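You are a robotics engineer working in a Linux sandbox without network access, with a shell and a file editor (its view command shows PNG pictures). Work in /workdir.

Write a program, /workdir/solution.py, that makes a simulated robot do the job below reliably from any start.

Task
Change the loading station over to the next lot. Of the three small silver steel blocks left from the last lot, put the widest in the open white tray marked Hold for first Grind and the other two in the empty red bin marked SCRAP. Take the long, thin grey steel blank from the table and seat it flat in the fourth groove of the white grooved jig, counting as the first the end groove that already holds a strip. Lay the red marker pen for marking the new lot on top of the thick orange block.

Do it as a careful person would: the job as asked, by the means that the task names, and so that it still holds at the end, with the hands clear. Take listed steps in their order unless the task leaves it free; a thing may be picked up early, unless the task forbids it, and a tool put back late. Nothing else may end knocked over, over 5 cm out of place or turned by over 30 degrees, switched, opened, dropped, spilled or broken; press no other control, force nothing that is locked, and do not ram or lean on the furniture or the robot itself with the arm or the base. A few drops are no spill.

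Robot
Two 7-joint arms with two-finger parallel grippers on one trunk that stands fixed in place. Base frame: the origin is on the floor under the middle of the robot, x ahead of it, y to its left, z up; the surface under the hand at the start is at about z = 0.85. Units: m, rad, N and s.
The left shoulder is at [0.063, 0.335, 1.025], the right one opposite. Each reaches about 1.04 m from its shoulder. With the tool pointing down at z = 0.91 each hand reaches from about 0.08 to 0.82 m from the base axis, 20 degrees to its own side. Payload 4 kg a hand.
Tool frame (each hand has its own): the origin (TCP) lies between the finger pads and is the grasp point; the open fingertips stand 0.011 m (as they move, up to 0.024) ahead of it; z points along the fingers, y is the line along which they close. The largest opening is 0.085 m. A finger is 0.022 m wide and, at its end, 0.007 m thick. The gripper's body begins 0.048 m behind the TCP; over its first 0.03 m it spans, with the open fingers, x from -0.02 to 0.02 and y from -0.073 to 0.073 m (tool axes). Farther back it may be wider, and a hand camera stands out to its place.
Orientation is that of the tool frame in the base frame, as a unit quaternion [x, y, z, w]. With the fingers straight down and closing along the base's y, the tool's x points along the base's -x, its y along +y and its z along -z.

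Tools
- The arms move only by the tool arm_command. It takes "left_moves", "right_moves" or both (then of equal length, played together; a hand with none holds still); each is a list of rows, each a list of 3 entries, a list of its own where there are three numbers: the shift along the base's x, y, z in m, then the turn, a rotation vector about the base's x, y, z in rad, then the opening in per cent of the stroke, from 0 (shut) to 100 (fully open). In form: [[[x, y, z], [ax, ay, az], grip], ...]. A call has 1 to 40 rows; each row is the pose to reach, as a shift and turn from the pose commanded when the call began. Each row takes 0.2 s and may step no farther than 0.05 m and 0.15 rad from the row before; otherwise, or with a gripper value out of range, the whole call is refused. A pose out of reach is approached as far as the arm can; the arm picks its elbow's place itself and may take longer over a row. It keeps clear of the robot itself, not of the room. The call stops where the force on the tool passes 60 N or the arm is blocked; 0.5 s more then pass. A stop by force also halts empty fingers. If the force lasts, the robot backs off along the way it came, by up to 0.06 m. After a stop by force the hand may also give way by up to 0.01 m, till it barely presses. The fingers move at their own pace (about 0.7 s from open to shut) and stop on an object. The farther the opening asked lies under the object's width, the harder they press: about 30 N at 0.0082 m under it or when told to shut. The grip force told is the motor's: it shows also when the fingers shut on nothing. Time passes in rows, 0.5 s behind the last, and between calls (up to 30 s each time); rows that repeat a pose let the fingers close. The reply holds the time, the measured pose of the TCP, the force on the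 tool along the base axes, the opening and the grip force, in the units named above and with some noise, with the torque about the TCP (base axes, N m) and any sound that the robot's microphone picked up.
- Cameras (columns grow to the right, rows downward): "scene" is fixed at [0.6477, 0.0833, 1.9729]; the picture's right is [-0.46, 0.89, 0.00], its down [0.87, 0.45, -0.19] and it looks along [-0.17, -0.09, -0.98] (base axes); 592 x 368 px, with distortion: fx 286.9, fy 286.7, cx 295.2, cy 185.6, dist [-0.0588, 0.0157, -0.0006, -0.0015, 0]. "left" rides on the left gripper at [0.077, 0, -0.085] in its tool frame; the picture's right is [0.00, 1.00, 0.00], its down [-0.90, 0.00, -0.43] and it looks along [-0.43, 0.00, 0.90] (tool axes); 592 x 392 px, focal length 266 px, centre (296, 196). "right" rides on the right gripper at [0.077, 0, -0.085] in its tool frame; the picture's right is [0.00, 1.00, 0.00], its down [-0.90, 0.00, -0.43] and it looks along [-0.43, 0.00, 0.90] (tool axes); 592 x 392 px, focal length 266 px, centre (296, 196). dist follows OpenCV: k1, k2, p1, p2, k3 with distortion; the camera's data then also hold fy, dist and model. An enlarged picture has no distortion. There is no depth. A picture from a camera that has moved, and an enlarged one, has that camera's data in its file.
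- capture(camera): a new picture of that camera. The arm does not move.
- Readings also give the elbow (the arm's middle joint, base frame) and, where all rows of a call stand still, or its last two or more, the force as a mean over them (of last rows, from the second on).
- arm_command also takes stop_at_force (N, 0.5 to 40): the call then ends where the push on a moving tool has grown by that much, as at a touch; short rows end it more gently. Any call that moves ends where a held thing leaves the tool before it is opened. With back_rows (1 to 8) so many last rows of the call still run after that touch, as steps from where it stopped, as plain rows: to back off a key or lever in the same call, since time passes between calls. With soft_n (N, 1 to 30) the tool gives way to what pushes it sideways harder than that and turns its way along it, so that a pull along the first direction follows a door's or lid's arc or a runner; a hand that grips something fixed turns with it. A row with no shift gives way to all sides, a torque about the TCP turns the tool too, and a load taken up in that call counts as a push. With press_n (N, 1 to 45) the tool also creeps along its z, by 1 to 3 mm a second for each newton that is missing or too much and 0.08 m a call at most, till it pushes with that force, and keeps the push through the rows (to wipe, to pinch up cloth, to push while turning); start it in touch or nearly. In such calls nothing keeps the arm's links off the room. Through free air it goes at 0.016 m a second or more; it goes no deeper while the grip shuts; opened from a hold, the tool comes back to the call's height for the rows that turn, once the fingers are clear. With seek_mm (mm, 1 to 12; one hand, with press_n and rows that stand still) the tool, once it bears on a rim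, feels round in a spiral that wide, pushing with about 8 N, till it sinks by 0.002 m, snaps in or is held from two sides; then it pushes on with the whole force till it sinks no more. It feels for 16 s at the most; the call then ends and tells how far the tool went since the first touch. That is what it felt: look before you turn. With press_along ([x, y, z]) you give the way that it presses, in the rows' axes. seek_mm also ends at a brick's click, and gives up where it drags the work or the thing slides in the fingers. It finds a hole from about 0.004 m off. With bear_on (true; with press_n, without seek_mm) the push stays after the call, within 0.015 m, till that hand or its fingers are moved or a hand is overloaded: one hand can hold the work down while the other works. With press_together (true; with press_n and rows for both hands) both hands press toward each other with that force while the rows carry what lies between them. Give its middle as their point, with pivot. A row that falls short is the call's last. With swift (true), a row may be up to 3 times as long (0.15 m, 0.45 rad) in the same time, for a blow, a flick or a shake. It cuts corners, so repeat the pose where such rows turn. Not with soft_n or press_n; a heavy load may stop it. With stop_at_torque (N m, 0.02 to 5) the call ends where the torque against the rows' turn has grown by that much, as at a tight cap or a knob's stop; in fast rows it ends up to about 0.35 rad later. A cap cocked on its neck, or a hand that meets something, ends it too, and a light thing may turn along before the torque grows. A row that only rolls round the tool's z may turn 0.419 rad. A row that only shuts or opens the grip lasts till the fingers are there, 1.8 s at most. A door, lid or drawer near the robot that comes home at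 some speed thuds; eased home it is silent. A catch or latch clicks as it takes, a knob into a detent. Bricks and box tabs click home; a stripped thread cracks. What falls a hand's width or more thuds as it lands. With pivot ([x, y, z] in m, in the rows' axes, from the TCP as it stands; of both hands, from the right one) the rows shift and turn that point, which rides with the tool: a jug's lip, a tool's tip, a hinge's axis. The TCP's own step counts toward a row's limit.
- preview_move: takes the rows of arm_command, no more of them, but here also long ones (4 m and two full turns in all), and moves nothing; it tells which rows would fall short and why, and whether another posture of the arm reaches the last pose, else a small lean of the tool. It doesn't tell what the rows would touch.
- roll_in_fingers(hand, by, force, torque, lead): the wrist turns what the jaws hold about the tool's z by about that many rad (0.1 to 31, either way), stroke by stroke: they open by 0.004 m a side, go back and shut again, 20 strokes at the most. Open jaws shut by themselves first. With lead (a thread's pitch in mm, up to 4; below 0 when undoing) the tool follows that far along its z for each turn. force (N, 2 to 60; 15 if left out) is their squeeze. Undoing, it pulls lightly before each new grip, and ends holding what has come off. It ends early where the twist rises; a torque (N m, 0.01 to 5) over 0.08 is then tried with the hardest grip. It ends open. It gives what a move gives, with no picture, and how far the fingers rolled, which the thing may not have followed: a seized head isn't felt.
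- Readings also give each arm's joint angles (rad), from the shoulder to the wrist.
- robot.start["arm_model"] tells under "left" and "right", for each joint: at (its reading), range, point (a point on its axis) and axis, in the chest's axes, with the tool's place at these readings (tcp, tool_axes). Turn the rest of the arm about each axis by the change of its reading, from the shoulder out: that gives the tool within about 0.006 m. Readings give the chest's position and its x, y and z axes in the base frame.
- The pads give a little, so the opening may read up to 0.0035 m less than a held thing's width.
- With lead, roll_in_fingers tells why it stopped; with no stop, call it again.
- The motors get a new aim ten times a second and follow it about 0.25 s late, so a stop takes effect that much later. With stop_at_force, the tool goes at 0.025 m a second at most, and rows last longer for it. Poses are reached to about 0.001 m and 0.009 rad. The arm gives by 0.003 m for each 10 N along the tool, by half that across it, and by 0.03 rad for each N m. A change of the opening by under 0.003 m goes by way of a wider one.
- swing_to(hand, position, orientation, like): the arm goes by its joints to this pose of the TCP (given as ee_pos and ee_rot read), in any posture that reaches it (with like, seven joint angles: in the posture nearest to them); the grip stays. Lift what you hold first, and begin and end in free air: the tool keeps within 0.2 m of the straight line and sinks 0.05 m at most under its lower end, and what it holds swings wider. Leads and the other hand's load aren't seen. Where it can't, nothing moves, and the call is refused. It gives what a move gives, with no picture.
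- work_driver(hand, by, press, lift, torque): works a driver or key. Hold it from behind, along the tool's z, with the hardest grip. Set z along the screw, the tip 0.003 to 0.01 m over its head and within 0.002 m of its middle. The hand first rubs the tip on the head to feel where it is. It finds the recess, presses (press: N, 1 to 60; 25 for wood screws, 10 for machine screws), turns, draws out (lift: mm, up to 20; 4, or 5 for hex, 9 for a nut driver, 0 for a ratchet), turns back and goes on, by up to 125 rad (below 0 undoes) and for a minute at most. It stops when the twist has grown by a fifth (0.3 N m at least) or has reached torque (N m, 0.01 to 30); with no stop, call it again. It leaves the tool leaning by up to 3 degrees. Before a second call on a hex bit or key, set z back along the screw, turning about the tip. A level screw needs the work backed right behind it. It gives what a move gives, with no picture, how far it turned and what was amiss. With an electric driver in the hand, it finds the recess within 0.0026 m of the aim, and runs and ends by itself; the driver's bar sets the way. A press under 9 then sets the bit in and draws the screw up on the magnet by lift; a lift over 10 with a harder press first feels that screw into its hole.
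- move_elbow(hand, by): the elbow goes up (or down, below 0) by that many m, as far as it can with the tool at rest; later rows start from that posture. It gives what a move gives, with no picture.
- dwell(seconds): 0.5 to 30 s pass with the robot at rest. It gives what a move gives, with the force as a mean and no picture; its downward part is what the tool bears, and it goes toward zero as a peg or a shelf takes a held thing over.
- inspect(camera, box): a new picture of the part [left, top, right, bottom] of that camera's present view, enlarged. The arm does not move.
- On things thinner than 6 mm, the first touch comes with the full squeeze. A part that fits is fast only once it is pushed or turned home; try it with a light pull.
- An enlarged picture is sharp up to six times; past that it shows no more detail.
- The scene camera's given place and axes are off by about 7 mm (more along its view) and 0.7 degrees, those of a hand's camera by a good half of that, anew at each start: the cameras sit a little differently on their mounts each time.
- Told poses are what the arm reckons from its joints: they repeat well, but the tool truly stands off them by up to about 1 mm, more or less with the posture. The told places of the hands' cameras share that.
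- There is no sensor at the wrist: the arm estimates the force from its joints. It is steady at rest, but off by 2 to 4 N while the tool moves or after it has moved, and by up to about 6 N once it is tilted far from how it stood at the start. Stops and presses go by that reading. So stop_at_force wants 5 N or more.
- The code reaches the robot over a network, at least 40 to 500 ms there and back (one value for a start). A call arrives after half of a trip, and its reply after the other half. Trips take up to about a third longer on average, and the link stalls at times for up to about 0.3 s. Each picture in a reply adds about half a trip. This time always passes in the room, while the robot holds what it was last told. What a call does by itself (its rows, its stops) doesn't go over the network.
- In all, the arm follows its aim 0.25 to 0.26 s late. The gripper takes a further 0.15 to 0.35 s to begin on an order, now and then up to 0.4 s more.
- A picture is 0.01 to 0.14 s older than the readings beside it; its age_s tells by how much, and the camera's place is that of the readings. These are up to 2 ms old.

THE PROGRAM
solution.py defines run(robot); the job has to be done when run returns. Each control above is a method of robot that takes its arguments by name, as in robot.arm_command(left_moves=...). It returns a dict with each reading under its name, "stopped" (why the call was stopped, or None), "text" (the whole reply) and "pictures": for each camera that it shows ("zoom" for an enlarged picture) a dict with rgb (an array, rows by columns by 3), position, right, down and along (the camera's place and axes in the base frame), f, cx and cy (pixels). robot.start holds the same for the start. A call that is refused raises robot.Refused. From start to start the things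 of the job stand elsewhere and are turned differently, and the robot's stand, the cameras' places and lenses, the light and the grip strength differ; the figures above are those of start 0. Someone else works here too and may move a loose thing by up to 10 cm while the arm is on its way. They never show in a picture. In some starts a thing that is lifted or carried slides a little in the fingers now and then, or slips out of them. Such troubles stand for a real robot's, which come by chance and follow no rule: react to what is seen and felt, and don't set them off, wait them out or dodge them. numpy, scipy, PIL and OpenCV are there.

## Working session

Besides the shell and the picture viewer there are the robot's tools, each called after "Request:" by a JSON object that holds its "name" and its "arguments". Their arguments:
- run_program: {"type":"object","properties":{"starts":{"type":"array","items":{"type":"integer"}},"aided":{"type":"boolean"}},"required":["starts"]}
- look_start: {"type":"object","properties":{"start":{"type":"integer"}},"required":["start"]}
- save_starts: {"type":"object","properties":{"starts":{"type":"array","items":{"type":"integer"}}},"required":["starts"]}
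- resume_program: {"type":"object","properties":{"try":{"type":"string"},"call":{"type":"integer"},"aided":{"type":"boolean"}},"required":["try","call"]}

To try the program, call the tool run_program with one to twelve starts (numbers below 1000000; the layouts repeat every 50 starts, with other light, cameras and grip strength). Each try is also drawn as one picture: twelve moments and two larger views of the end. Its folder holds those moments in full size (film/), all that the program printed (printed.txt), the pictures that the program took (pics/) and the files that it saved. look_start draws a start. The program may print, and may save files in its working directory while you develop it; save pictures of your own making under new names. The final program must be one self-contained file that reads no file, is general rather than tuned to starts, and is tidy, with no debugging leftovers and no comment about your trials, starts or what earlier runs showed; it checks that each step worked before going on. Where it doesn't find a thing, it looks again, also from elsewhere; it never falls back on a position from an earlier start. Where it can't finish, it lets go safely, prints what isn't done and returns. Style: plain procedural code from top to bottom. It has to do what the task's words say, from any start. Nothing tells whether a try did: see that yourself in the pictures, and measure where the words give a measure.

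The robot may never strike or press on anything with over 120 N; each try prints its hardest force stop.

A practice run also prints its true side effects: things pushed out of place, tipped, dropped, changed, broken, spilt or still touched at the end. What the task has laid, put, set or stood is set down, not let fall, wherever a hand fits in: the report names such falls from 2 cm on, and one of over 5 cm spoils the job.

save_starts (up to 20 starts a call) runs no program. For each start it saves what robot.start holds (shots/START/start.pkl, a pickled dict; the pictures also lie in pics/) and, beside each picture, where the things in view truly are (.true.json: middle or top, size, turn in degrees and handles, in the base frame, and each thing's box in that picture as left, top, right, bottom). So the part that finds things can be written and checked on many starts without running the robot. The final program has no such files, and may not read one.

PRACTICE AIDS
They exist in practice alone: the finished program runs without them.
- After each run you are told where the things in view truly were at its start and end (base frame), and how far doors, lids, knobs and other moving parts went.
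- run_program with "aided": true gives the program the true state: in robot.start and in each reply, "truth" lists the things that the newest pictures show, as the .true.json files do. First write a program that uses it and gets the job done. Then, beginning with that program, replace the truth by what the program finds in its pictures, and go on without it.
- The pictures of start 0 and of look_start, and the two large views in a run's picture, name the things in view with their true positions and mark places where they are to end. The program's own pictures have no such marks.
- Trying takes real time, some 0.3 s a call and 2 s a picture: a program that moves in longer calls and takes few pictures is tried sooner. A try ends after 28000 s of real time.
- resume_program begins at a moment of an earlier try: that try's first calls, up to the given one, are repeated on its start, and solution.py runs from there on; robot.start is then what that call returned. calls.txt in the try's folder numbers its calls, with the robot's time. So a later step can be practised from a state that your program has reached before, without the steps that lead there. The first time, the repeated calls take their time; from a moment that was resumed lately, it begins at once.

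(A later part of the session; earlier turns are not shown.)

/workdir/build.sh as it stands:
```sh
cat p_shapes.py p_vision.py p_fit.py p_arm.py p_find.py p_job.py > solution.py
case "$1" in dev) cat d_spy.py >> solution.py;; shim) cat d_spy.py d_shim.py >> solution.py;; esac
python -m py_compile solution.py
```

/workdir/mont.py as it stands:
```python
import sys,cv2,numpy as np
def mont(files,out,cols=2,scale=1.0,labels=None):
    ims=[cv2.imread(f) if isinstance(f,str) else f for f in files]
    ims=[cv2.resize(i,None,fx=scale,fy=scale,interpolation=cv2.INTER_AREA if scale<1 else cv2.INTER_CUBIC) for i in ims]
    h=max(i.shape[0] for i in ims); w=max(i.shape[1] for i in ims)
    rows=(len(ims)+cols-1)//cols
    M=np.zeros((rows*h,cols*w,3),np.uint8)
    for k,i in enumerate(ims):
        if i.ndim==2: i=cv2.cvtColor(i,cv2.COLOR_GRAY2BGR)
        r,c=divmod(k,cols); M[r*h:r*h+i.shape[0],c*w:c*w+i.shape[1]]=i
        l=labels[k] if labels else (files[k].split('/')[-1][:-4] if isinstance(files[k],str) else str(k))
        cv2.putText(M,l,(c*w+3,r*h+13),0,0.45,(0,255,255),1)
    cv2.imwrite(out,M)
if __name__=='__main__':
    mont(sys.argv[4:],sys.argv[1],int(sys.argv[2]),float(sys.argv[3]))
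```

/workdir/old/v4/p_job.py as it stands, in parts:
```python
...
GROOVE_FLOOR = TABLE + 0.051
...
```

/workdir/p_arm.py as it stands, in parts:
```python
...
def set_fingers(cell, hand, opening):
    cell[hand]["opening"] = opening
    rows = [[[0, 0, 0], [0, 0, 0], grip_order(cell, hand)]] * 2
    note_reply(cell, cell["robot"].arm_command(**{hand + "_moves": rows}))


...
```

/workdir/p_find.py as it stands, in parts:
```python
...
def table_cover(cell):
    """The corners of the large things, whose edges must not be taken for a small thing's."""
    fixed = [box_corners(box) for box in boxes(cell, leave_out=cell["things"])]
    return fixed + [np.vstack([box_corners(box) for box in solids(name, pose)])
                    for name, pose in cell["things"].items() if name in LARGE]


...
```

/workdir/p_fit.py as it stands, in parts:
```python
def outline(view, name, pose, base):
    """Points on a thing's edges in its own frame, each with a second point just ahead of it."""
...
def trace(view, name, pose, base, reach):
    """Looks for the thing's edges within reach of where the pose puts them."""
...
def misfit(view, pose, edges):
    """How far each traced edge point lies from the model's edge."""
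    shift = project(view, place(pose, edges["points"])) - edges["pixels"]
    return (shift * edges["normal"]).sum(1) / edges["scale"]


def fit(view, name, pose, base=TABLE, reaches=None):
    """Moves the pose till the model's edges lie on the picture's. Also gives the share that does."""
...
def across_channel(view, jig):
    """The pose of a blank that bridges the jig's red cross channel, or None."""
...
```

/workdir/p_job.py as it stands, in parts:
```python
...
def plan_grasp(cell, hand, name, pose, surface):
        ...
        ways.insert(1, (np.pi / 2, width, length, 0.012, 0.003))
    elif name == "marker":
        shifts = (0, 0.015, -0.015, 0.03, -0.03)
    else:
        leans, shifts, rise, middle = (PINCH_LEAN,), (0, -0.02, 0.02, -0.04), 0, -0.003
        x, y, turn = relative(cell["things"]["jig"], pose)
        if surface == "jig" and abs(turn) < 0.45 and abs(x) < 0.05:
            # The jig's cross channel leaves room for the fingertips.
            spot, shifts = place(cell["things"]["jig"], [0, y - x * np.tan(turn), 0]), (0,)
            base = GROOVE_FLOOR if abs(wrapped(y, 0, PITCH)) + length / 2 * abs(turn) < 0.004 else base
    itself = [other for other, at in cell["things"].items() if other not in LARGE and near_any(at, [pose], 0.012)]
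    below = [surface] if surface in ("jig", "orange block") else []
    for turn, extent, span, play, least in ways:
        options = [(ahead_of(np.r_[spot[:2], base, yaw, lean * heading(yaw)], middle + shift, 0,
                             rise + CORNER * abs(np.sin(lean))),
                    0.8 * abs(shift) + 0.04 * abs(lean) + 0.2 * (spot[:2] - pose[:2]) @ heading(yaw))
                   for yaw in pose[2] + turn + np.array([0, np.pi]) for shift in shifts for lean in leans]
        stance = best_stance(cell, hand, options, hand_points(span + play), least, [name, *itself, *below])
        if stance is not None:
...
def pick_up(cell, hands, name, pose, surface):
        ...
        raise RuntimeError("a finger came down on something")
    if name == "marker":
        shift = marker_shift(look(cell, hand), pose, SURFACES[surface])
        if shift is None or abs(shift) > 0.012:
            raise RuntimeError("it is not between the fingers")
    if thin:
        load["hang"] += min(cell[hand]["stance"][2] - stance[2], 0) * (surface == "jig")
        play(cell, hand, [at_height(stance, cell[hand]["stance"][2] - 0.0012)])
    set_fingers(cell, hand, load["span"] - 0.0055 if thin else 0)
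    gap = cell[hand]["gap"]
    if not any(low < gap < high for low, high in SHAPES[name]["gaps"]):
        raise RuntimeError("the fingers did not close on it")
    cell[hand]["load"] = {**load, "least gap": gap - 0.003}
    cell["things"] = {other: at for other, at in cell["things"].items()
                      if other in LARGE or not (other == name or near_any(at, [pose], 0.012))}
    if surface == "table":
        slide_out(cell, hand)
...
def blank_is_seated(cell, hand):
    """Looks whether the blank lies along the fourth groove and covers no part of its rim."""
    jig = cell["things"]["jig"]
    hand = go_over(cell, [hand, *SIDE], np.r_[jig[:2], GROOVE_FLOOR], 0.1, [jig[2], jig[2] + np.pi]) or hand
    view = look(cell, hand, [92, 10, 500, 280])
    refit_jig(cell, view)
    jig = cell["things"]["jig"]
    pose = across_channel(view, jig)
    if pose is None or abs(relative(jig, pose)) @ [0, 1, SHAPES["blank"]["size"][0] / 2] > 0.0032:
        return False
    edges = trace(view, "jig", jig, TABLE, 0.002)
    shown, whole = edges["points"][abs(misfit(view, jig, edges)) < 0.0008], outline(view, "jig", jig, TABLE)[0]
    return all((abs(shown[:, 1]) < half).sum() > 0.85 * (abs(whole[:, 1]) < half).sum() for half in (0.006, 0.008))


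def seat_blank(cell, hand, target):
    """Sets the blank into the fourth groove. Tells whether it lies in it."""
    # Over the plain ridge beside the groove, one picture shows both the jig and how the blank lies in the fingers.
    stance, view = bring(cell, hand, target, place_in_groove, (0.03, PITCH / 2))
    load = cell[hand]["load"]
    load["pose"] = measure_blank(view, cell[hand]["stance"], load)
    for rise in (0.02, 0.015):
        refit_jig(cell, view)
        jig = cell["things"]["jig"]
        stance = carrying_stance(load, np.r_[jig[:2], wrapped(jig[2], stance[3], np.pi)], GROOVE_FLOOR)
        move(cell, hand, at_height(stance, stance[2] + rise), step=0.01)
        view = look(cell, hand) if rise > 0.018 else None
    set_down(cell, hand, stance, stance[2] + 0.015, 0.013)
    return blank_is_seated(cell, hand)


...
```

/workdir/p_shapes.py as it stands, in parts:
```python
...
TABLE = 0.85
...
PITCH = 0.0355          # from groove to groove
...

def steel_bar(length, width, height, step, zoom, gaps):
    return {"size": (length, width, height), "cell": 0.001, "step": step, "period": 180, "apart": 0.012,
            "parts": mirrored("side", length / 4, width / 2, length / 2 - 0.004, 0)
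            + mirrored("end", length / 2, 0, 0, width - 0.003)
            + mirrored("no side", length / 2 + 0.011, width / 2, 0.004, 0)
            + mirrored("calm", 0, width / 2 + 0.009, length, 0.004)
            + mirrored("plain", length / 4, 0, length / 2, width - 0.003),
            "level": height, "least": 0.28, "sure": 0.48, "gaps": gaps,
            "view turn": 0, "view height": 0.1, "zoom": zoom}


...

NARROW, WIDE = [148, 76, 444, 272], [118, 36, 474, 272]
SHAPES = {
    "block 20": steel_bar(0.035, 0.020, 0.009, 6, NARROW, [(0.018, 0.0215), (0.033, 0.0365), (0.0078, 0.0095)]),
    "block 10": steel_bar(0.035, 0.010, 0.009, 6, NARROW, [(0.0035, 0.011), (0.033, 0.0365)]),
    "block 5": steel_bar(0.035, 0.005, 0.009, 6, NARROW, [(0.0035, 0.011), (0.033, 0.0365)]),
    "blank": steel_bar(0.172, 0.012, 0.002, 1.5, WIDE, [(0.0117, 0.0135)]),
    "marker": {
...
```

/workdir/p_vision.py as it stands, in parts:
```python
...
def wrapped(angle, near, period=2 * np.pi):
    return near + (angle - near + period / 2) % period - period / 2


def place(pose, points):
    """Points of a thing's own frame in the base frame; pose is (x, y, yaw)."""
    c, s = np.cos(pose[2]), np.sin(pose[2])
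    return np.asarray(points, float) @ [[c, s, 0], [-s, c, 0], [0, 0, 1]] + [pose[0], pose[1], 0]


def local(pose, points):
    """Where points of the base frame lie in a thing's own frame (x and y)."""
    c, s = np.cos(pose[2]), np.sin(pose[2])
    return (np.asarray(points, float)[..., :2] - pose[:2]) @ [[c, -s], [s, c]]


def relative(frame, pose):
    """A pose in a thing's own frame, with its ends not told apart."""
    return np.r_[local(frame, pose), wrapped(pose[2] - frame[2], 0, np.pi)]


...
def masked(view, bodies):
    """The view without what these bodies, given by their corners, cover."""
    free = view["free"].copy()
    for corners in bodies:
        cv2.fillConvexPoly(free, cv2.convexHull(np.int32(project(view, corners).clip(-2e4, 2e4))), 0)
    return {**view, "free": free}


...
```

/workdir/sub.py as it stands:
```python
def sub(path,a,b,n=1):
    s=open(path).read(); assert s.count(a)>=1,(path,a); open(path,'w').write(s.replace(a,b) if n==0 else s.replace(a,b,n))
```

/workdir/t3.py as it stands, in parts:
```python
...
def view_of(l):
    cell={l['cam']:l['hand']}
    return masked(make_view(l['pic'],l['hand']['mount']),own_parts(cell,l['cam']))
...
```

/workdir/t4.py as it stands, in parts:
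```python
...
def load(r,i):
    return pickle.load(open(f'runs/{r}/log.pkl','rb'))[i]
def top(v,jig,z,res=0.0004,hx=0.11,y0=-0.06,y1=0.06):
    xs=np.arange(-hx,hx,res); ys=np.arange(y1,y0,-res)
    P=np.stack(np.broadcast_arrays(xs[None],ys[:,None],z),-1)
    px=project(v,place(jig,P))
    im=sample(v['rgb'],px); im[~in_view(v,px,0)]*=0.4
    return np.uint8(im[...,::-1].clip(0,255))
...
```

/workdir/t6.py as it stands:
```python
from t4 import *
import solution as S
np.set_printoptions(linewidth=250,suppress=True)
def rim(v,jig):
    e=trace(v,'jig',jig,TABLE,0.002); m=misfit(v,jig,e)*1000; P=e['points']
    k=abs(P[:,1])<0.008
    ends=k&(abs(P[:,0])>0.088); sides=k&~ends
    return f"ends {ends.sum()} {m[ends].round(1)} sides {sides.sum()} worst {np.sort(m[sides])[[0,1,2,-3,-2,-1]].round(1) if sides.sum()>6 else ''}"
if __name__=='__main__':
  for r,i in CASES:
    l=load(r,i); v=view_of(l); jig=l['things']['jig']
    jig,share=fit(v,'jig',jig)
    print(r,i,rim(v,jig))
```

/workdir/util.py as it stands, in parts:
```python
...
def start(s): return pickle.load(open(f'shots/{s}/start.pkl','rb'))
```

```bash
cd /workdir && for d in runs/027*; do grep "INJECT\|SEATED\|lower/\|pick_up/do\|let_go" $d/say.txt | cut -c1-150 | sed 's/ j .*//' ; done | head -90
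cat > t7.py <<'EOF'
from t6 import *
ims=[];labs=[]
for r,i in [('027_start51',k) for k in (16,28,34,40,46,58,64)]+[('027_start53',32),('027_start53',36)]:
    l=load(r,i); v=view_of(l); jig=l['things']['jig']; jig,share=fit(v,'jig',jig)
    p=across_channel(v,jig)
    print(r,i,l['true']['blank'][3:],p is not None and (relative(jig,p)*[1000,1000,57.3]).round(1),rim(v,jig))
    ims.append(top(v,jig,0.906,0.00025,0.1,-0.02,0.02)); labs.append(f'{r} {i}')
mont(ims,'pics/a.png',2,1,labs)
EOF
./build.sh dev; python t7.py
```

```text
#27 78.5 r pick_up/do_step/run 2r g33 [0.3153, -0.0688, 0.9045] F [1.4, 0.7, 1.3] gap 0.0275 0.0
#28 79.3 r move/pick_up/do_step 1r g33 [0.3168, -0.0681, 0.9037] F [0.9, 0.2, 0.1] gap 0.0275 0.2
#29 83.1 r <genexpr>/lower/pick_up 17r g33 [0.316, -0.0693, 0.8763] F [1.0, -0.7, 2.0] gap 0.0275 0.2
#30 83.9 r pick_up/do_step/run 1r g33 [0.3157, -0.0689, 0.8762] F [1.6, -1.6, 4.2] gap 0.028 0.9
#31 86.0 r pick_up/do_step/run 2r g8 [0.3161, -0.0679, 0.8768] F [1.3, -0.9, 6.9] gap 0.012 23.3
#32 87.3 r move/pick_up/do_step 4r g8 [0.315, -0.0685, 0.9002] F [0.4, -1.2, -1.3] gap 0.012 23.3
   INJECT (0, 0.003, 0)
#39 97.6 r <genexpr>/lower/set_down 16r g8 [0.5332, -0.1885, 0.9328] F [-1.0, 0.1, 2.1] gap 0.012 23.3
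#40 99.0 r let_go/set_down/set_down 2r g24 [0.5331, -0.1888, 0.9327] F [-0.6, 1.2, 1.3] gap 0.0195 0.0
   SEATED True pic 16 [ 1. -1.  0.] [0.901 0.903 0.   ]
#52 136.3 r pick_up/do_step/run 2r g33 [0.5388, -0.1891, 0.9557] F [-0.5, 0.9, -0.6] gap 0.0285 0.1
#53 137.1 r move/pick_up/do_step 1r g33 [0.5393, -0.1882, 0.9558] F [-0.5, 0.3, -0.5] gap 0.0285 0.1
#54 141.3 r <genexpr>/lower/pick_up 18r g33 [0.5392, -0.1893, 0.9262] F [1.5, 1.6, 1.8] gap 0.0285 0.1
#55 142.1 r pick_up/do_step/run 1r g33 [0.5392, -0.1877, 0.9264] F [2.1, 1.0, 2.7] gap 0.0285 0.1
#56 143.7 r pick_up/do_step/run 2r g8 [0.5391, -0.1875, 0.9273] F [0.9, 2.8, 4.5] gap 0.012 30.6
#57 145.1 r move/pick_up/do_step 4r g8 [0.5392, -0.1883, 0.9505] F [0.2, -0.7, 0.2] gap 0.012 30.9
#71 189.5 r pick_up/do_step/run 2r g33 [0.5392, -0.1642, 0.9601] F [1.1, 0.6, 1.4] gap 0.0275 0.1
#72 190.3 r move/pick_up/do_step 1r g33 [0.5402, -0.1632, 0.9598] F [0.3, -0.3, 0.0] gap 0.0275 0.1
#73 194.2 r <genexpr>/lower/pick_up 17r g33 [0.5391, -0.165, 0.9269] F [-0.4, 0.2, 0.3] gap 0.0275 0.1
#74 195.0 r pick_up/do_step/run 1r g33 [0.5395, -0.164, 0.9264] F [-0.3, -1.3, 2.1] gap 0.028 1.1
#75 197.1 r pick_up/do_step/run 2r g8 [0.5396, -0.1623, 0.927] F [2.9, 0.4, 3.5] gap 0.012 26.4
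#76 198.5 r move/pick_up/do_step 4r g8 [0.5389, -0.1631, 0.9507] F [1.0, 0.3, -0.6] gap 0.012 25.8
   INJECT (0.005, 0, 0)
#87 210.3 r <genexpr>/lower/set_down 16r g8 [0.5316, -0.1864, 0.9297] F [2.1, -0.1, 0.7] gap 0.012 26.0
#88 211.5 r let_go/set_down/set_down 2r g24 [0.5316, -0.1864, 0.9297] F [2.3, -0.6, 0.3] gap 0.02 0.0
   SEATED False pic 28 [ 6.  0. -1.] [0.901 0.908 2.   ]
#100 244.1 r pick_up/do_step/run 2r g33 [0.5392, -0.187, 0.955] F [-1.1, -0.4, -0.8] gap 0.0285 0.1
#101 244.9 r move/pick_up/do_step 1r g33 [0.5393, -0.1866, 0.9566] F [-1.0, -0.5, -0.5] gap 0.0285 0.1
#102 249.1 r <genexpr>/lower/pick_up 18r g33 [0.5398, -0.1865, 0.9265] F [0.6, 1.9, 1.0] gap 0.0285 0.5
#103 249.9 r pick_up/do_step/run 1r g33 [0.5394, -0.1866, 0.9267] F [3.7, 1.9, 1.7] gap 0.0285 0.0
#104 251.4 r pick_up/do_step/run 2r g8 [0.5387, -0.187, 0.9272] F [2.2, 0.4, 3.9] gap 0.012 32.6
#105 252.8 r move/pick_up/do_step 4r g8 [0.5387, -0.1864, 0.9503] F [-0.5, -0.6, -1.2] gap 0.012 32.5
   INJECT (0, 0, 0.03)
#112 260.9 r <genexpr>/lower/set_down 16r g8 [0.5325, -0.187, 0.93] F [0.9, 0.2, 1.3] gap 0.012 32.7
#113 262.3 r let_go/set_down/set_down 2r g24 [0.5325, -0.187, 0.93] F [1.0, 0.0, 0.4] gap 0.02 0.0
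   SEATED True pic 34 [-1.  0.  1.] [0.906 0.908 0.   ]
#125 303.2 r pick_up/do_step/run 2r g33 [0.531, -0.1876, 0.9561] F [0.1, 0.2, 1.1] gap 0.028 0.0
#126 304.0 r move/pick_up/do_step 1r g33 [0.5304, -0.1877, 0.9552] F [0.7, 0.3, 1.6] gap 0.028 0.2
#127 308.1 r <genexpr>/lower/pick_up 18r g33 [0.5318, -0.1869, 0.9262] F [0.2, -1.8, 1.9] gap 0.028 0.0
#128 309.6 r pick_up/do_step/run 1r g33 [0.5305, -0.1872, 0.926] F [0.4, -1.0, 3.6] gap 0.0285 0.1
#129 311.2 r pick_up/do_step/run 2r g8 [0.5301, -0.1868, 0.9248] F [0.0, 1.2, 3.7] gap 0.012 31.7
#130 312.6 r move/pick_up/do_step 4r g8 [0.5303, -0.1871, 0.9492] F [0.6, -0.3, 1.4] gap 0.012 31.7
   INJECT (0, -0.0022, 0)
#137 322.1 r <genexpr>/lower/set_down 16r g8 [0.5309, -0.1845, 0.9271] F [-0.5, -0.5, 1.0] gap 0.012 31.3
#138 323.7 r let_go/set_down/set_down 2r g24 [0.5306, -0.1844, 0.927] F [-0.3, -1.0, 0.4] gap 0.02 0.1
   SEATED True pic 40 [0. 1. 0.] [0.901 0.903 0.   ]
#150 366.8 r pick_up/do_step/run 2r g33 [0.5393, -0.1858, 0.9548] F [-0.8, 0.3, 1.2] gap 0.0275 0.0
#151 367.6 r move/pick_up/do_step 1r g33 [0.5393, -0.1858, 0.9548] F [-0.6, 0.3, 1.3] gap 0.0275 0.0
#152 371.8 r <genexpr>/lower/pick_up 17r g33 [0.5388, -0.186, 0.9269] F [-0.2, 1.9, 1.1] gap 0.0275 0.1
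#153 372.6 r pick_up/do_step/run 1r g33 [0.5387, -0.1859, 0.9268] F [-0.6, 2.0, 2.3] gap 0.0275 0.1
#154 374.5 r pick_up/do_step/run 2r g8 [0.5396, -0.1863, 0.9272] F [1.8, 0.9, 5.3] gap 0.012 26.6
#155 375.9 r move/pick_up/do_step 4r g8 [0.5392, -0.1863, 0.9509] F [1.3, 0.4, -1.6] gap 0.012 26.7
   INJECT (0, 0.001, -0.02)
#162 383.6 r <genexpr>/lower/set_down 16r g8 [0.5398, -0.1858, 0.932] F [1.0, 0.7, 0.9] gap 0.012 26.7
#163 385.0 r let_go/set_down/set_down 2r g24 [0.5397, -0.1858, 0.9319] F [1.1, 1.0, 0.7] gap 0.02 0.0
   SEATED False pic 46 [ 0.  1. -2.] [0.906 0.908 0.   ]
#175 421.7 r pick_up/do_step/run 2r g33 [0.539, -0.1865, 0.9552] F [-0.4, 0.8, 1.1] gap 0.0275 0.0
#176 422.5 r move/pick_up/do_step 1r g33 [0.5392, -0.1865, 0.9553] F [-1.2, -0.1, 1.7] gap 0.0275 0.2
#177 426.8 r <genexpr>/lower/pick_up 18r g33 [0.5391, -0.1858, 0.9269] F [-1.0, 0.7, 0.9] gap 0.0275 0.5
#178 427.5 r pick_up/do_step/run 1r g33 [0.5391, -0.1858, 0.9269] F [-0.5, 0.4, 1.7] gap 0.0275 0.3
#179 429.1 r pick_up/do_step/run 2r g8 [0.5401, -0.1868, 0.9271] F [0.2, -1.2, 5.0] gap 0.012 30.6
#180 430.5 r move/pick_up/do_step 4r g8 [0.5387, -0.1855, 0.9509] F [0.9, -0.6, -0.1] gap 0.012 30.0
   INJECT (0, -0.0355, 0)
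#187 439.3 r <genexpr>/lower/set_down 16r g8 [0.5422, -0.2222, 0.9248] F [1.3, -0.4, 0.9] gap 0.012 30.4
#188 440.6 r let_go/set_down/set_down 2r g24 [0.5422, -0.2222, 0.9248] F [1.1, -0.3, 0.1] gap 0.02 0.1
   SEATED False pic 52 [  2. -35.   0.] [0.901 0.903 0.   ]
#200 485.4 r pick_up/do_step/run 2r g33 [0.5316, -0.2227, 0.9557] F [0.4, -0.1, 1.4] gap 0.0275 0.1
#201 486.2 r move/pick_up/do_step 1r g33 [0.5309, -0.2225, 0.9552] F [0.1, 0.7, 1.9] gap 0.0275 0.1
#202 490.4 r <genexpr>/lower/pick_up 18r g33 [0.5309, -0.2218, 0.9262] F [0.5, -0.9, 2.5] gap 0.0275 0.0
#203 491.2 r pick_up/do_step/run 1r g33 [0.5306, -0.2219, 0.926] F [-0.1, 0.6, 3.4] gap 0.0275 0.1
#204 493.0 r pick_up/do_step/run 2r g8 [0.5307, -0.2222, 0.9263] F [-0.1, 1.1, 4.0] gap 0.012 26.5
#205 494.4 r move/pick_up/do_step 4r g8 [0.5308, -0.2224, 0.9496] F [2.3, -1.3, 0.5] gap 0.012 26.8
   INJECT (0.01, 0.004, 0.15)
#212 503.1 r <genexpr>/lower/set_down 16r g8 [0.5199, -0.1906, 0.9325] F [1.1, -1.5, 2.1] gap 0.012 26.0
#213 504.3 r let_go/set_down/set_down 2r g24 [0.5199, -0.1904, 0.9334] F [1.7, -0.7, 2.1] gap 0.02 0.0
   SEATED False pic 58 [-9. -4.  9.] [0.906 0.908 0.   ]
#225 554.4 r pick_up/do_step/run 2r g33 [0.5312, -0.1907, 0.9606] F [0.8, -0.8, 0.8] gap 0.028 0.0
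#226 555.2 r move/pick_up/do_step 1r g33 [0.5305, -0.1904, 0.9593] F [0.8, -0.6, 0.4] gap 0.028 0.1
#227 559.2 r <genexpr>/lower/pick_up 17r g33 [0.532, -0.1898, 0.9287] F [3.3, 2.4, 4.0] gap 0.0285 0.1
#228 560.0 r pick_up/do_step/run 1r g33 [0.5322, -0.19, 0.9275] F [5.7, 2.9, 4.2] gap 0.0285 0.4
#229 561.4 r pick_up/do_step/run 2r g8 [0.5304, -0.1903, 0.9272] F [1.6, 1.4, 5.7] gap 0.012 30.4
#230 562.8 r move/pick_up/do_step 4r g8 [0.5297, -0.1908, 0.9506] F [2.4, -0.2, 0.4] gap 0.012 31.0
   INJECT (0, 0, 0)
#237 570.2 r <genexpr>/lower/set_down 15r g8 [0.5406, -0.1868, 0.9297] F [-1.0, 0.0, 2.2] gap 0.012 30.6
#238 571.6 r let_go/set_down/set_down 2r g24 [0.5408, -0.1867, 0.9297] F [-0.1, 0.4, 2.0] gap 0.02 0.0
   SEATED True pic 64 [0. 0. 0.] [0.901 0.903 0.   ]
#68 268.0 r pick_up/do_step/run 2r g33 [0.2431, 0.0863, 0.904] F [0.8, 0.6, 0.1] gap 0.0282 0.0
#69 268.9 r move/pick_up/do_step 1r g33 [0.2432, 0.0864, 0.9041] F [-0.5, 2.3, 1.8] gap 0.0282 0.0
#70 272.9 r <genexpr>/lower/pick_up 17r g33 [0.2442, 0.0866, 0.8767] F [-0.3, -0.8, 1.1] gap 0.0282 0.0
#71 274.0 r pick_up/do_step/run 1r g33 [0.2442, 0.0866, 0.8765] F [0.1, 0.7, 2.4] gap 0.0282 0.0
027_start51 16 [0.901 0.903 0.   ] [ 1.  -1.2  0. ] ends 8 [-0.1 -0.1 -0.1 -0.  -0.3 -0.4 -0.4 -0.4] sides 68 worst [-0.2 -0.1 -0.1  0.2  0.2  0.2]
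027_start51 28 [0.901 0.908 2.   ] [-3.   0.  -0.7] ends 5 [-0.2  0.1 -0.1 -0.1 -0.1] sides 68 worst [-0.1 -0.1 -0.1  0.2  0.3  0.3]
027_start51 34 [0.906 0.908 0.   ] [-3.6 -0.3  1.1] ends 8 [ 0.1  0.1  0.1  0.  -0.  -0.1 -0.1 -0.1] sides 68 worst [-1.3 -1.  -1.   0.2  0.2  0.3]
027_start51 40 [0.901 0.903 0.   ] [-1.7  1.   0. ] ends 8 [-0.1 -0.1 -0.1 -0.1 -0.2 -0.2 -0.2 -0.2] sides 68 worst [-0.2 -0.2 -0.1  0.2  0.3  0.3]
027_start51 46 [0.906 0.908 0.   ] [ 1.1  0.7 -1.8] ends 8 [0.2 0.2 0.2 0.2 0.2 0.2 0.2 0.1] sides 65 worst [-1.6 -1.6 -1.5  0.2  0.3  0.3]
027_start51 58 [0.906 0.908 0.   ] [14.2 -0.1  9.8] ends 8 [-0.  -0.1 -0.1 -0.1 -0.1 -0.1 -0.1 -0.1] sides 52 worst [-1.6 -1.4 -1.   0.6  1.3  2. ]
027_start51 64 [0.901 0.903 0.   ] [0.4 0.  0. ] ends 8 [-0.1 -0.1 -0.2 -0.1 -0.2 -0.2 -0.2 -0.2] sides 68 worst [-0.1 -0.1 -0.1  0.3  0.3  0.3]
027_start53 32 [ 0.901  0.908 27.   ] [ 0.  -2.5  0. ] ends 8 [0.  0.  0.  0.  0.2 0.2 0.2 0.2] sides 68 worst [-0.8 -0.8 -0.8  0.4  0.6  0.6]
027_start53 36 [ 0.901  0.913 90.   ] False ends 4 [0. 0. 0. 0.] sides 64 worst [-0.2 -0.2 -0.2  0.3  0.3  0.4]
```

View /workdir/pics/a.png

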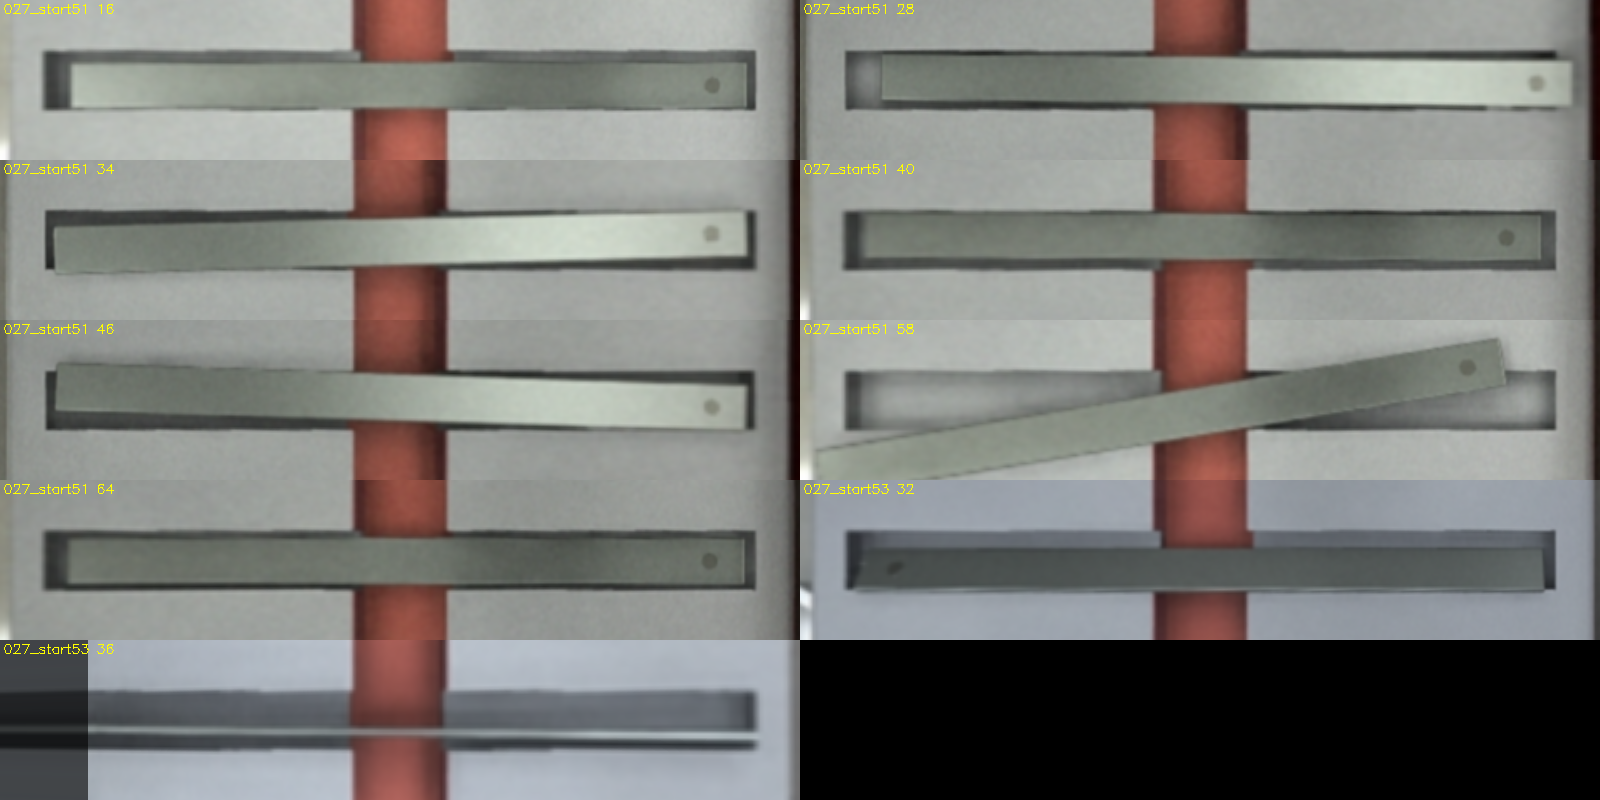

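```bash
cd /workdir && python - <<'EOF'
from sub import sub
s=open('p_job.py').read()
a=s.index('    if pose is None or abs(relative(jig, pose))'); b=s.index('def seat_blank')
s=s[:a]+'''    if pose is None or abs(local(jig, pose)[1]) > 0.002:
        return False
    edges = trace(view, "jig", jig, TABLE, 0.002)
    shown, whole = edges["points"][abs(misfit(view, jig, edges) - 0.0002) < 0.00075], outline(view, "jig", jig, TABLE)[0]
    return (abs(whole[:, 1]) < 0.008).sum() - (abs(shown[:, 1]) < 0.008).sum() < 3


'''+s[b:]
open('p_job.py','w').write(s)
sub('p_job.py','''            spot, shifts = place(cell["things"]["jig"], [0, y - x * np.tan(turn), 0]), (0,)
            base = GROOVE_FLOOR if abs(wrapped(y, 0, PITCH)) + length / 2 * abs(turn) < 0.004 else base
''','''            y -= x * np.tan(turn)
            if abs(wrapped(y, 0, PITCH)) + length / 2 * abs(turn) < 0.004:
                base, y = GROOVE_FLOOR, y - wrapped(y, 0, PITCH)
            spot, shifts = place(cell["things"]["jig"], [0, y, 0]), (0,)
''')
sub('p_job.py','''    set_fingers(cell, hand, load["span"] - 0.0055''','''    if thin and surface == "jig":
        set_fingers(cell, hand, load["span"] + 0.001)
    set_fingers(cell, hand, load["span"] - 0.0055''')
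EOF
sed -n 1,125p runs/027_start53/say.txt | grep -v "^#.* [lr] .*gap" | cut -c1-200 | sed -n 8,75p
```

```text
#13 PIC 8 right look_closely:['bin']
   seen ['bin'] on table 0.5s: 0.80 bin [0.595, -0.136, 1.27] err -2.4,-0.2mm 0.8deg | 0.42 bin [0.555, -0.273, 7.573] err -144.4,-3.7mm 1.9deg | 0.41 bin [0.57, -0.22, 4.434] err -90.3,-1.7mm 2.0deg
#15 PIC 9 right look_closely:['bin']
   seen ['bin'] on table 0.8s: 0.97 bin [0.596, -0.137, 1.266] err -2.7,-1.2mm 0.6deg | 0.88 bin [0.612, -0.088, 4.406] err 48.8,-1.1mm 0.4deg | 0.44 bin [0.578, -0.196, 4.39] err -64.3,-1.5mm -0.5deg
#18 PIC 10 left look_closely:['orange block']
   seen ['orange block'] on table 0.1s: 0.76 orange block [0.408, 0.091, 0.004] err -1.0,-0.5mm 0.2deg
#19 PIC 11 left face_screws:
#21 PIC 12 left look_closely:['tray']
   seen ['tray'] on table 0.4s: 0.82 tray [0.673, 0.333, 1.572] err -0.6,-1.2mm 0.1deg | 0.39 tray [0.673, 0.389, 1.571] err -56.9,-1.2mm -0.0deg | 0.37 tray [0.673, 0.273, 1.574] err 59.2,-1.1mm 0.2d
#23 PIC 13 left find:['blank']
   seen ['marker'] on table 1.0s: 0.89 marker [0.344, 0.22, 1.2] err 0.5,2.1mm -0.2deg | 0.56 marker [0.33, 0.183, 4.336] err -39.9,2.3mm -0.6deg | 0.52 marker [0.38, 0.302, 4.339] err 89.6,-1.8mm -0.
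   seen ['blank'] on table 4.9s: 0.69 blank [0.242, 0.085, 1.614] err 3.5,0.4mm 0.5deg | 0.28 blank [0.235, 0.166, 0.003] err 83.7,5.1mm 88.2deg | 0.21 blank [0.358, 0.244, 1.073] err 157.7,-121.0mm -
   MOVED bin [ 0.596 -0.134  1.257] [ 0.587 -0.163  1.274]
#26 PIC 14 right look_closely:['blank']
   seen ['blank'] on table 1.2s: 0.25 blank [0.283, 0.084, 1.568] err 0.2,-40.4mm -2.2deg | 0.23 blank [0.244, 0.082, 1.614] err 0.4,-1.3mm 0.5deg | 0.19 blank [0.239, 0.162, 0.006] err 80.2,1.0mm 88.
#28 PIC 15 right look_closely:['blank']
   seen ['blank'] on table 1.3s: 0.27 blank [0.24, 0.169, 0.128] err 87.0,-0.1mm -84.7deg | 0.19 blank [0.243, 0.116, 1.614] err 33.7,-1.3mm 0.5deg | 0.14 blank [0.242, 0.144, 1.614] err 61.7,-1.1mm 0
#31 PIC 16 left find:['blank']
   seen ['marker'] on table 1.0s: 0.89 marker [0.344, 0.22, 1.204] err 0.1,2.0mm -0.0deg | 0.58 marker [0.331, 0.183, 4.355] err -38.8,1.6mm 0.5deg | 0.47 marker [0.376, 0.301, 4.329] err 87.2,1.1mm -
   seen ['blank'] on table 4.3s: 0.76 blank [0.244, 0.081, 1.606] err -0.8,-0.6mm 0.0deg | 0.31 blank [0.233, 0.166, 0.006] err 83.8,6.8mm 88.3deg | 0.23 blank [0.245, 0.056, 1.606] err -25.6,-0.8mm -
#34 PIC 17 right look_closely:['blank']
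   seen ['blank'] on table 1.2s: 0.20 blank [0.236, 0.054, 1.868] err -27.8,7.5mm 15.0deg | 0.16 blank [0.191, 0.088, 0.951] err 8.2,52.1mm -37.5deg | 0.15 blank [0.255, 0.047, 1.865] err -35.7,-10.3m
#37 PIC 18 left find:['blank']
   seen ['marker'] on table 0.8s: 0.84 marker [0.345, 0.222, 1.19] err 2.8,1.7mm -0.8deg | 0.63 marker [0.332, 0.188, 4.349] err -33.6,2.0mm 0.2deg | 0.50 marker [0.307, 0.102, 1.322] err -123.6,-5.5m
   seen ['blank'] on table 3.7s: 0.62 blank [0.242, 0.081, 1.612] err -0.9,0.9mm 0.3deg | 0.43 blank [0.235, 0.169, 0.105] err 87.1,4.9mm -86.0deg | 0.25 blank [0.24, 0.143, 1.611] err 60.6,1.3mm 0.3d
#40 PIC 19 right look_closely:['blank']
   seen ['blank'] on table 1.6s: 0.35 blank [0.239, 0.169, 0.119] err 86.9,1.3mm -85.2deg | 0.28 blank [0.299, 0.139, 0.919] err 55.2,-57.7mm -39.3deg | 0.15 blank [0.241, 0.149, 1.617] err 67.4,-0.8m
#42 PIC 20 right look_closely:['blank']
   seen ['blank'] on table 1.6s: 0.29 blank [0.24, 0.168, 3.025] err 85.8,0.3mm 81.3deg | 0.14 blank [0.243, 0.125, 1.614] err 43.2,-1.1mm 0.5deg | 0.12 blank [0.242, 0.142, 1.614] err 60.2,-1.0mm 0.5
#44 PIC 21 right look_closely:['blank']
   seen ['blank'] on table 1.5s: 0.19 blank [0.245, 0.083, 1.614] err 1.1,-1.9mm 0.5deg | 0.18 blank [0.243, 0.135, 1.614] err 52.6,-1.4mm 0.5deg | 0.16 blank [0.244, 0.113, 1.614] err 31.3,-1.6mm 0.5
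#47 PIC 22 left find:['blank']
   seen ['marker'] on table 0.8s: 0.83 marker [0.344, 0.219, 1.187] err -0.2,1.7mm -1.0deg | 0.45 marker [0.375, 0.299, 4.355] err 85.3,1.3mm 0.5deg | 0.44 marker [0.335, 0.175, 4.479] err -44.6,-5.1m
   seen ['blank'] on table 3.4s: 0.24 blank [0.419, 0.508, 0.081] err 420.0,-191.0mm -87.3deg | 0.20 blank [0.423, 0.171, 3.046] err 82.2,-183.4mm 82.5deg | 0.17 blank [0.333, 0.2, 1.184] err 114.9,-9
#49 PIC 23 left look_closely:['blank']
   seen ['blank'] on table 1.4s: 0.14 blank [0.408, 0.465, 2.566] err 377.5,-177.8mm 55.0deg | 0.13 blank [0.509, 0.549, 1.626] err 457.0,-282.2mm 1.2deg | 0.12 blank [0.401, 0.48, 0.579] err 392.5,-1
#51 PIC 24 left find:['blank']
   seen ['marker'] on table 0.8s: 0.87 marker [0.345, 0.221, 1.202] err 1.8,2.2mm -0.2deg | 0.70 marker [0.333, 0.192, 4.346] err -29.3,2.3mm -0.0deg | 0.38 marker [0.389, 0.15, 6.085] err -49.0,-65.4
   seen ['blank'] on table 3.5s: 0.21 blank [0.393, 0.161, 3.147] err 73.5,-152.9mm 88.3deg | 0.20 blank [0.431, 0.161, 3.144] err 72.5,-191.0mm 88.2deg | 0.18 blank [0.404, 0.205, 0.439] err 117.1,-1
#54 PIC 25 right find:['blank']
   seen ['marker'] on table 0.8s: 0.45 marker [0.462, -0.279, 3.031] err -423.4,-287.3mm -75.3deg | 0.43 marker [0.287, 0.053, 4.853] err -176.1,-4.3mm 29.0deg | 0.43 marker [0.297, -0.275, 1.679] err
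   seen ['blank'] on table 3.5s: 0.21 blank [0.252, -0.021, 1.716] err -103.2,-5.3mm 6.3deg | 0.21 blank [0.282, -0.023, 1.574] err -106.1,-35.6mm -1.8deg | 0.20 blank [0.282, -0.009, 1.577] err -92.3
#57 PIC 26 left find:['blank']
   seen ['marker'] on table 1.0s: 0.30 marker [0.802, 0.265, 1.712] err 206.1,-409.2mm 29.1deg | 0.00 marker [0.571, 0.127, 0.0] err -5.7,-243.0mm -69.0deg | 0.00 marker [0.533, 0.129, 3.177] err -16.
   seen ['blank'] on table 4.4s: 0.19 blank [0.698, 0.482, -0.006] err 383.9,-468.9mm 87.7deg | 0.18 blank [0.513, 0.17, 0.143] err 78.8,-273.1mm -83.8deg | 0.16 blank [0.499, 0.23, 0.41] err 139.2,-2
#60 PIC 27 right find:['blank']
   seen ['marker'] on table 0.5s: 0.38 marker [0.495, -0.262, 5.502] err -395.4,-311.1mm 66.2deg | 0.36 marker [0.489, -0.297, 5.894] err -430.3,-318.8mm 88.7deg | 0.34 marker [0.502, -0.327, 0.072] e
   seen ['blank'] on table 3.2s: 0.17 blank [0.535, -0.022, 1.548] err -114.6,-287.8mm -3.3deg | 0.12 blank [0.515, -0.101, 1.486] err -192.2,-265.6mm -6.8deg | 0.12 blank [0.542, -0.07, 1.629] err -1
#63 PIC 28 left find:['blank']
   seen ['marker'] on table 1.1s: 0.90 marker [0.345, 0.222, 1.203] err 2.0,2.1mm -0.1deg | 0.57 marker [0.33, 0.184, 4.346] err -38.4,2.0mm 0.0deg | 0.46 marker [0.376, 0.302, 4.353] err 87.8,1.5mm 0
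   seen ['blank'] on table 5.3s: 0.50 blank [0.242, 0.085, 1.612] err 2.9,0.5mm 0.3deg | 0.24 blank [0.149, 0.253, 1.702] err 173.8,87.5mm 5.5deg | 0.19 blank [0.237, 0.163, 3.147] err 81.0,3.6mm 88.3
   seen ['blank'] on jig 6.3s: 
   seen ['blank'] on orange block 4.6s: 
   seen ['blank'] on tray 0.0s: 
   seen ['blank'] on bin 0.0s: 
#66 PIC 29 right look_closely:['blank']
   seen ['blank'] on table 1.6s: 0.84 blank [0.244, 0.082, 1.617] err 0.2,-1.0mm 0.7deg | 0.33 blank [0.267, 0.085, 1.289] err 2.6,-24.4mm -18.2deg | 0.21 blank [0.281, 0.079, 1.158] err -3.8,-38.2mm 
#75 PIC 30 right bring:jig
   seen ['jig'] on table 0.6s: 0.91 jig [0.387, -0.087, 0.008] err 0.6,-1.3mm 0.5deg | 0.50 jig [0.388, -0.18, 3.148] err 1.6,-94.1mm 0.4deg | 0.32 jig [0.397, -0.128, 6.171] err 11.4,-42.0mm -6.5deg
   RESULT still_there True
   HELD [2.54 1.38 0.11] plan [3. 0. 0.] true [ 2.87 -0.35 -0.46]
   jig err 0.6,-1.3mm 0.5deg
#77 PIC 31 right seat_blank:jig
   jig err 0.7,-1.1mm 0.4deg
   INJECT (0, 0.003, 0)
```

```bash
cd /workdir && ./build.sh dev && python - <<'EOF'
from t4 import *
L=pickle.load(open('runs/027_start53/log.pkl','rb'))
ims=[];labs=[]
for i in (13,14,15,17,19,20,21,29):
    l=L[i]; v=view_of(l); im=l['pic']['rgb'][...,::-1].copy()
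    cell={'things':l['things'],'station':l['station']}
    v=masked(v,table_cover(cell)); 
    c,_=cv2.findContours(1-v['free'],cv2.RETR_LIST,cv2.CHAIN_APPROX_SIMPLE); cv2.drawContours(im,c,-1,(0,255,0),1)
    ims.append(im); labs.append(f"{i} {l['cam']} {l['hand']['stance'].round(2)}")
mont(ims,'pics/a.png',3,0.9,labs)
EOF
```

```text
(no output)
```

View /workdir/pics/a.png

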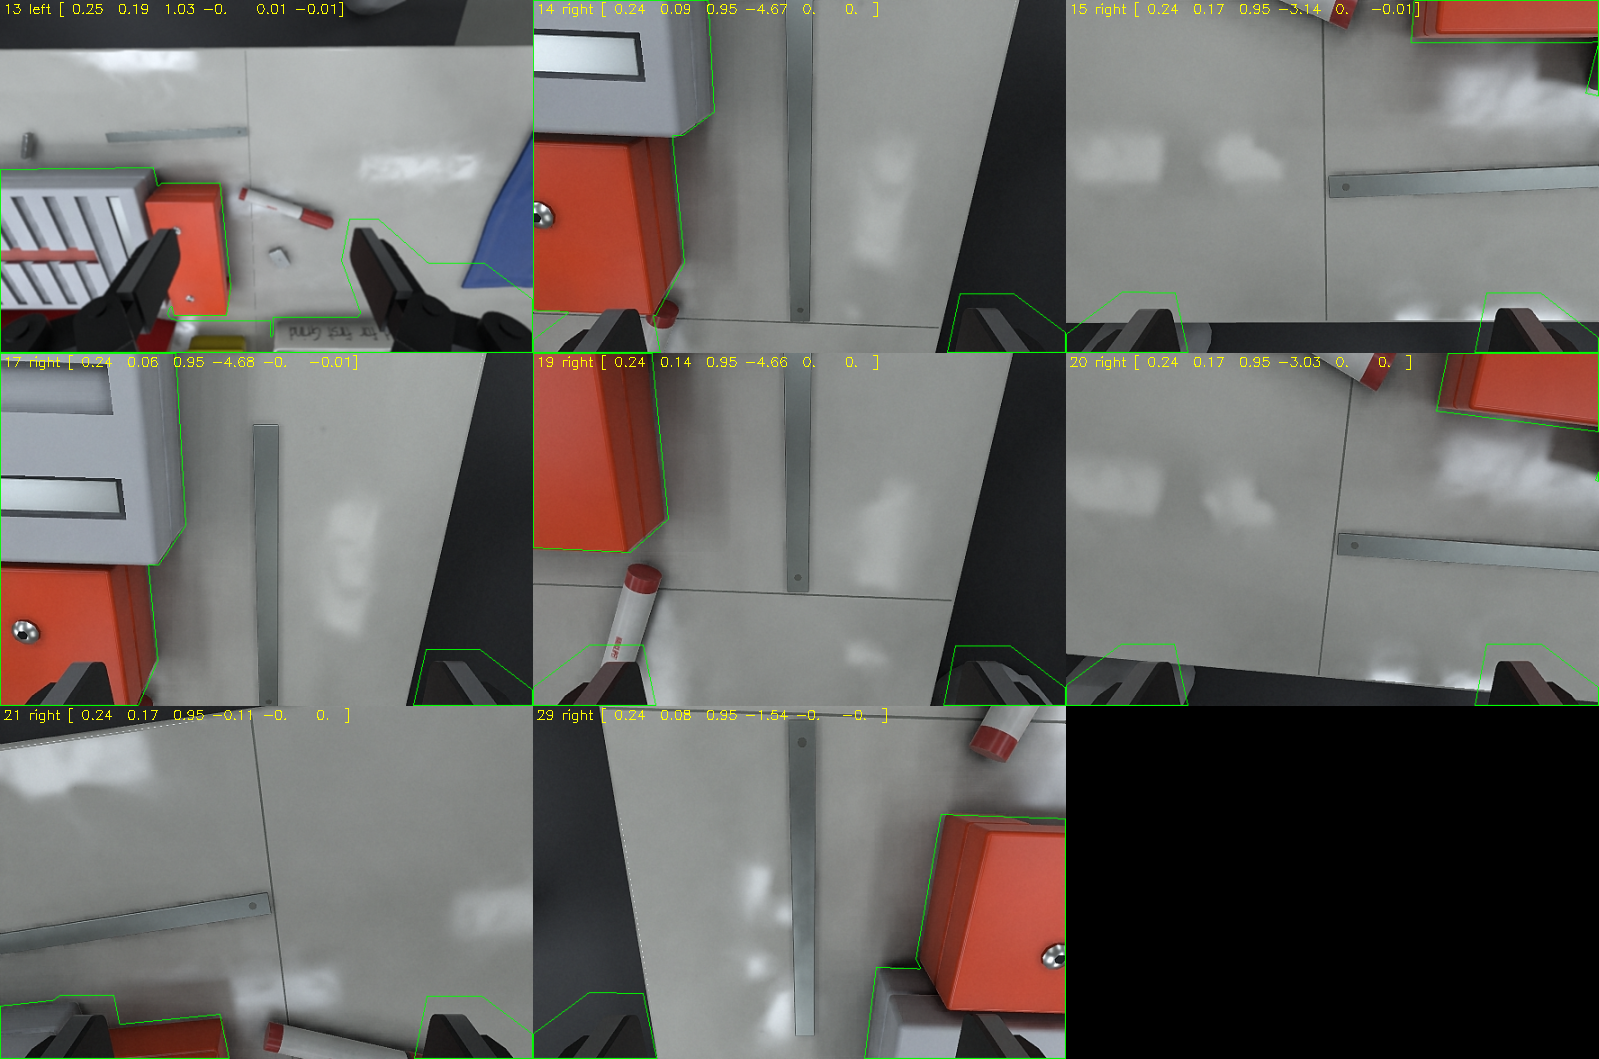

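```bash
cd /workdir && python - <<'EOF'
import pickle,glob,numpy as np
from scipy.spatial.transform import Rotation as R
rows=[]
for f in sorted(glob.glob('shots/*/start.pkl')):
    s=pickle.load(open(f,'rb'))
    for h in ('left','right'):
        p=s['pictures'][h]; r=R.from_quat(s[h+'_ee_rot']).inv()
        pos=r.apply(np.array(p['position'])-s[h+'_ee_pos']); al=r.apply(p['along'])
        rows.append([*pos*1000,np.degrees(np.arctan2(-al[0],al[2])),np.degrees(al[1]),p['f'],p['cx'],p['cy'],*p['rgb'].shape[:2]])
rows=np.array(rows); np.set_printoptions(suppress=True,precision=1,linewidth=150)
print(len(rows)); print(rows.min(0)); print(rows.mean(0)); print(rows.max(0))
EOF
```

```text
40
[ 75.7  -1.  -85.1  25.4  -0.1 265.8 296.  196.  392.  592. ]
[ 76.8  -0.  -84.6  25.5  -0.  265.8 296.  196.  392.  592. ]
[ 77.8   1.2 -84.   25.6   0.1 265.8 296.  196.  392.  592. ]
```

```bash
cd /workdir && python - <<'EOF'
from sub import sub
sub('p_shapes.py','[118, 36, 474, 272]','[92, 10, 500, 280]')
sub('p_job.py','[92, 10, 500, 280]','WIDE')
sub('p_shapes.py','def steel_bar(length, width, height, step, zoom, gaps):','def steel_bar(length, width, height, step, least, zoom, gaps):')
sub('p_shapes.py','"least": 0.28, "sure": 0.48','"least": least, "sure": 0.48')
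sub('p_shapes.py','6, NARROW','6, 0.28, NARROW',0)
sub('p_shapes.py','1.5, WIDE','1.5, 0.36, WIDE')
EOF
./build.sh dev
```

```text
(no output)
```

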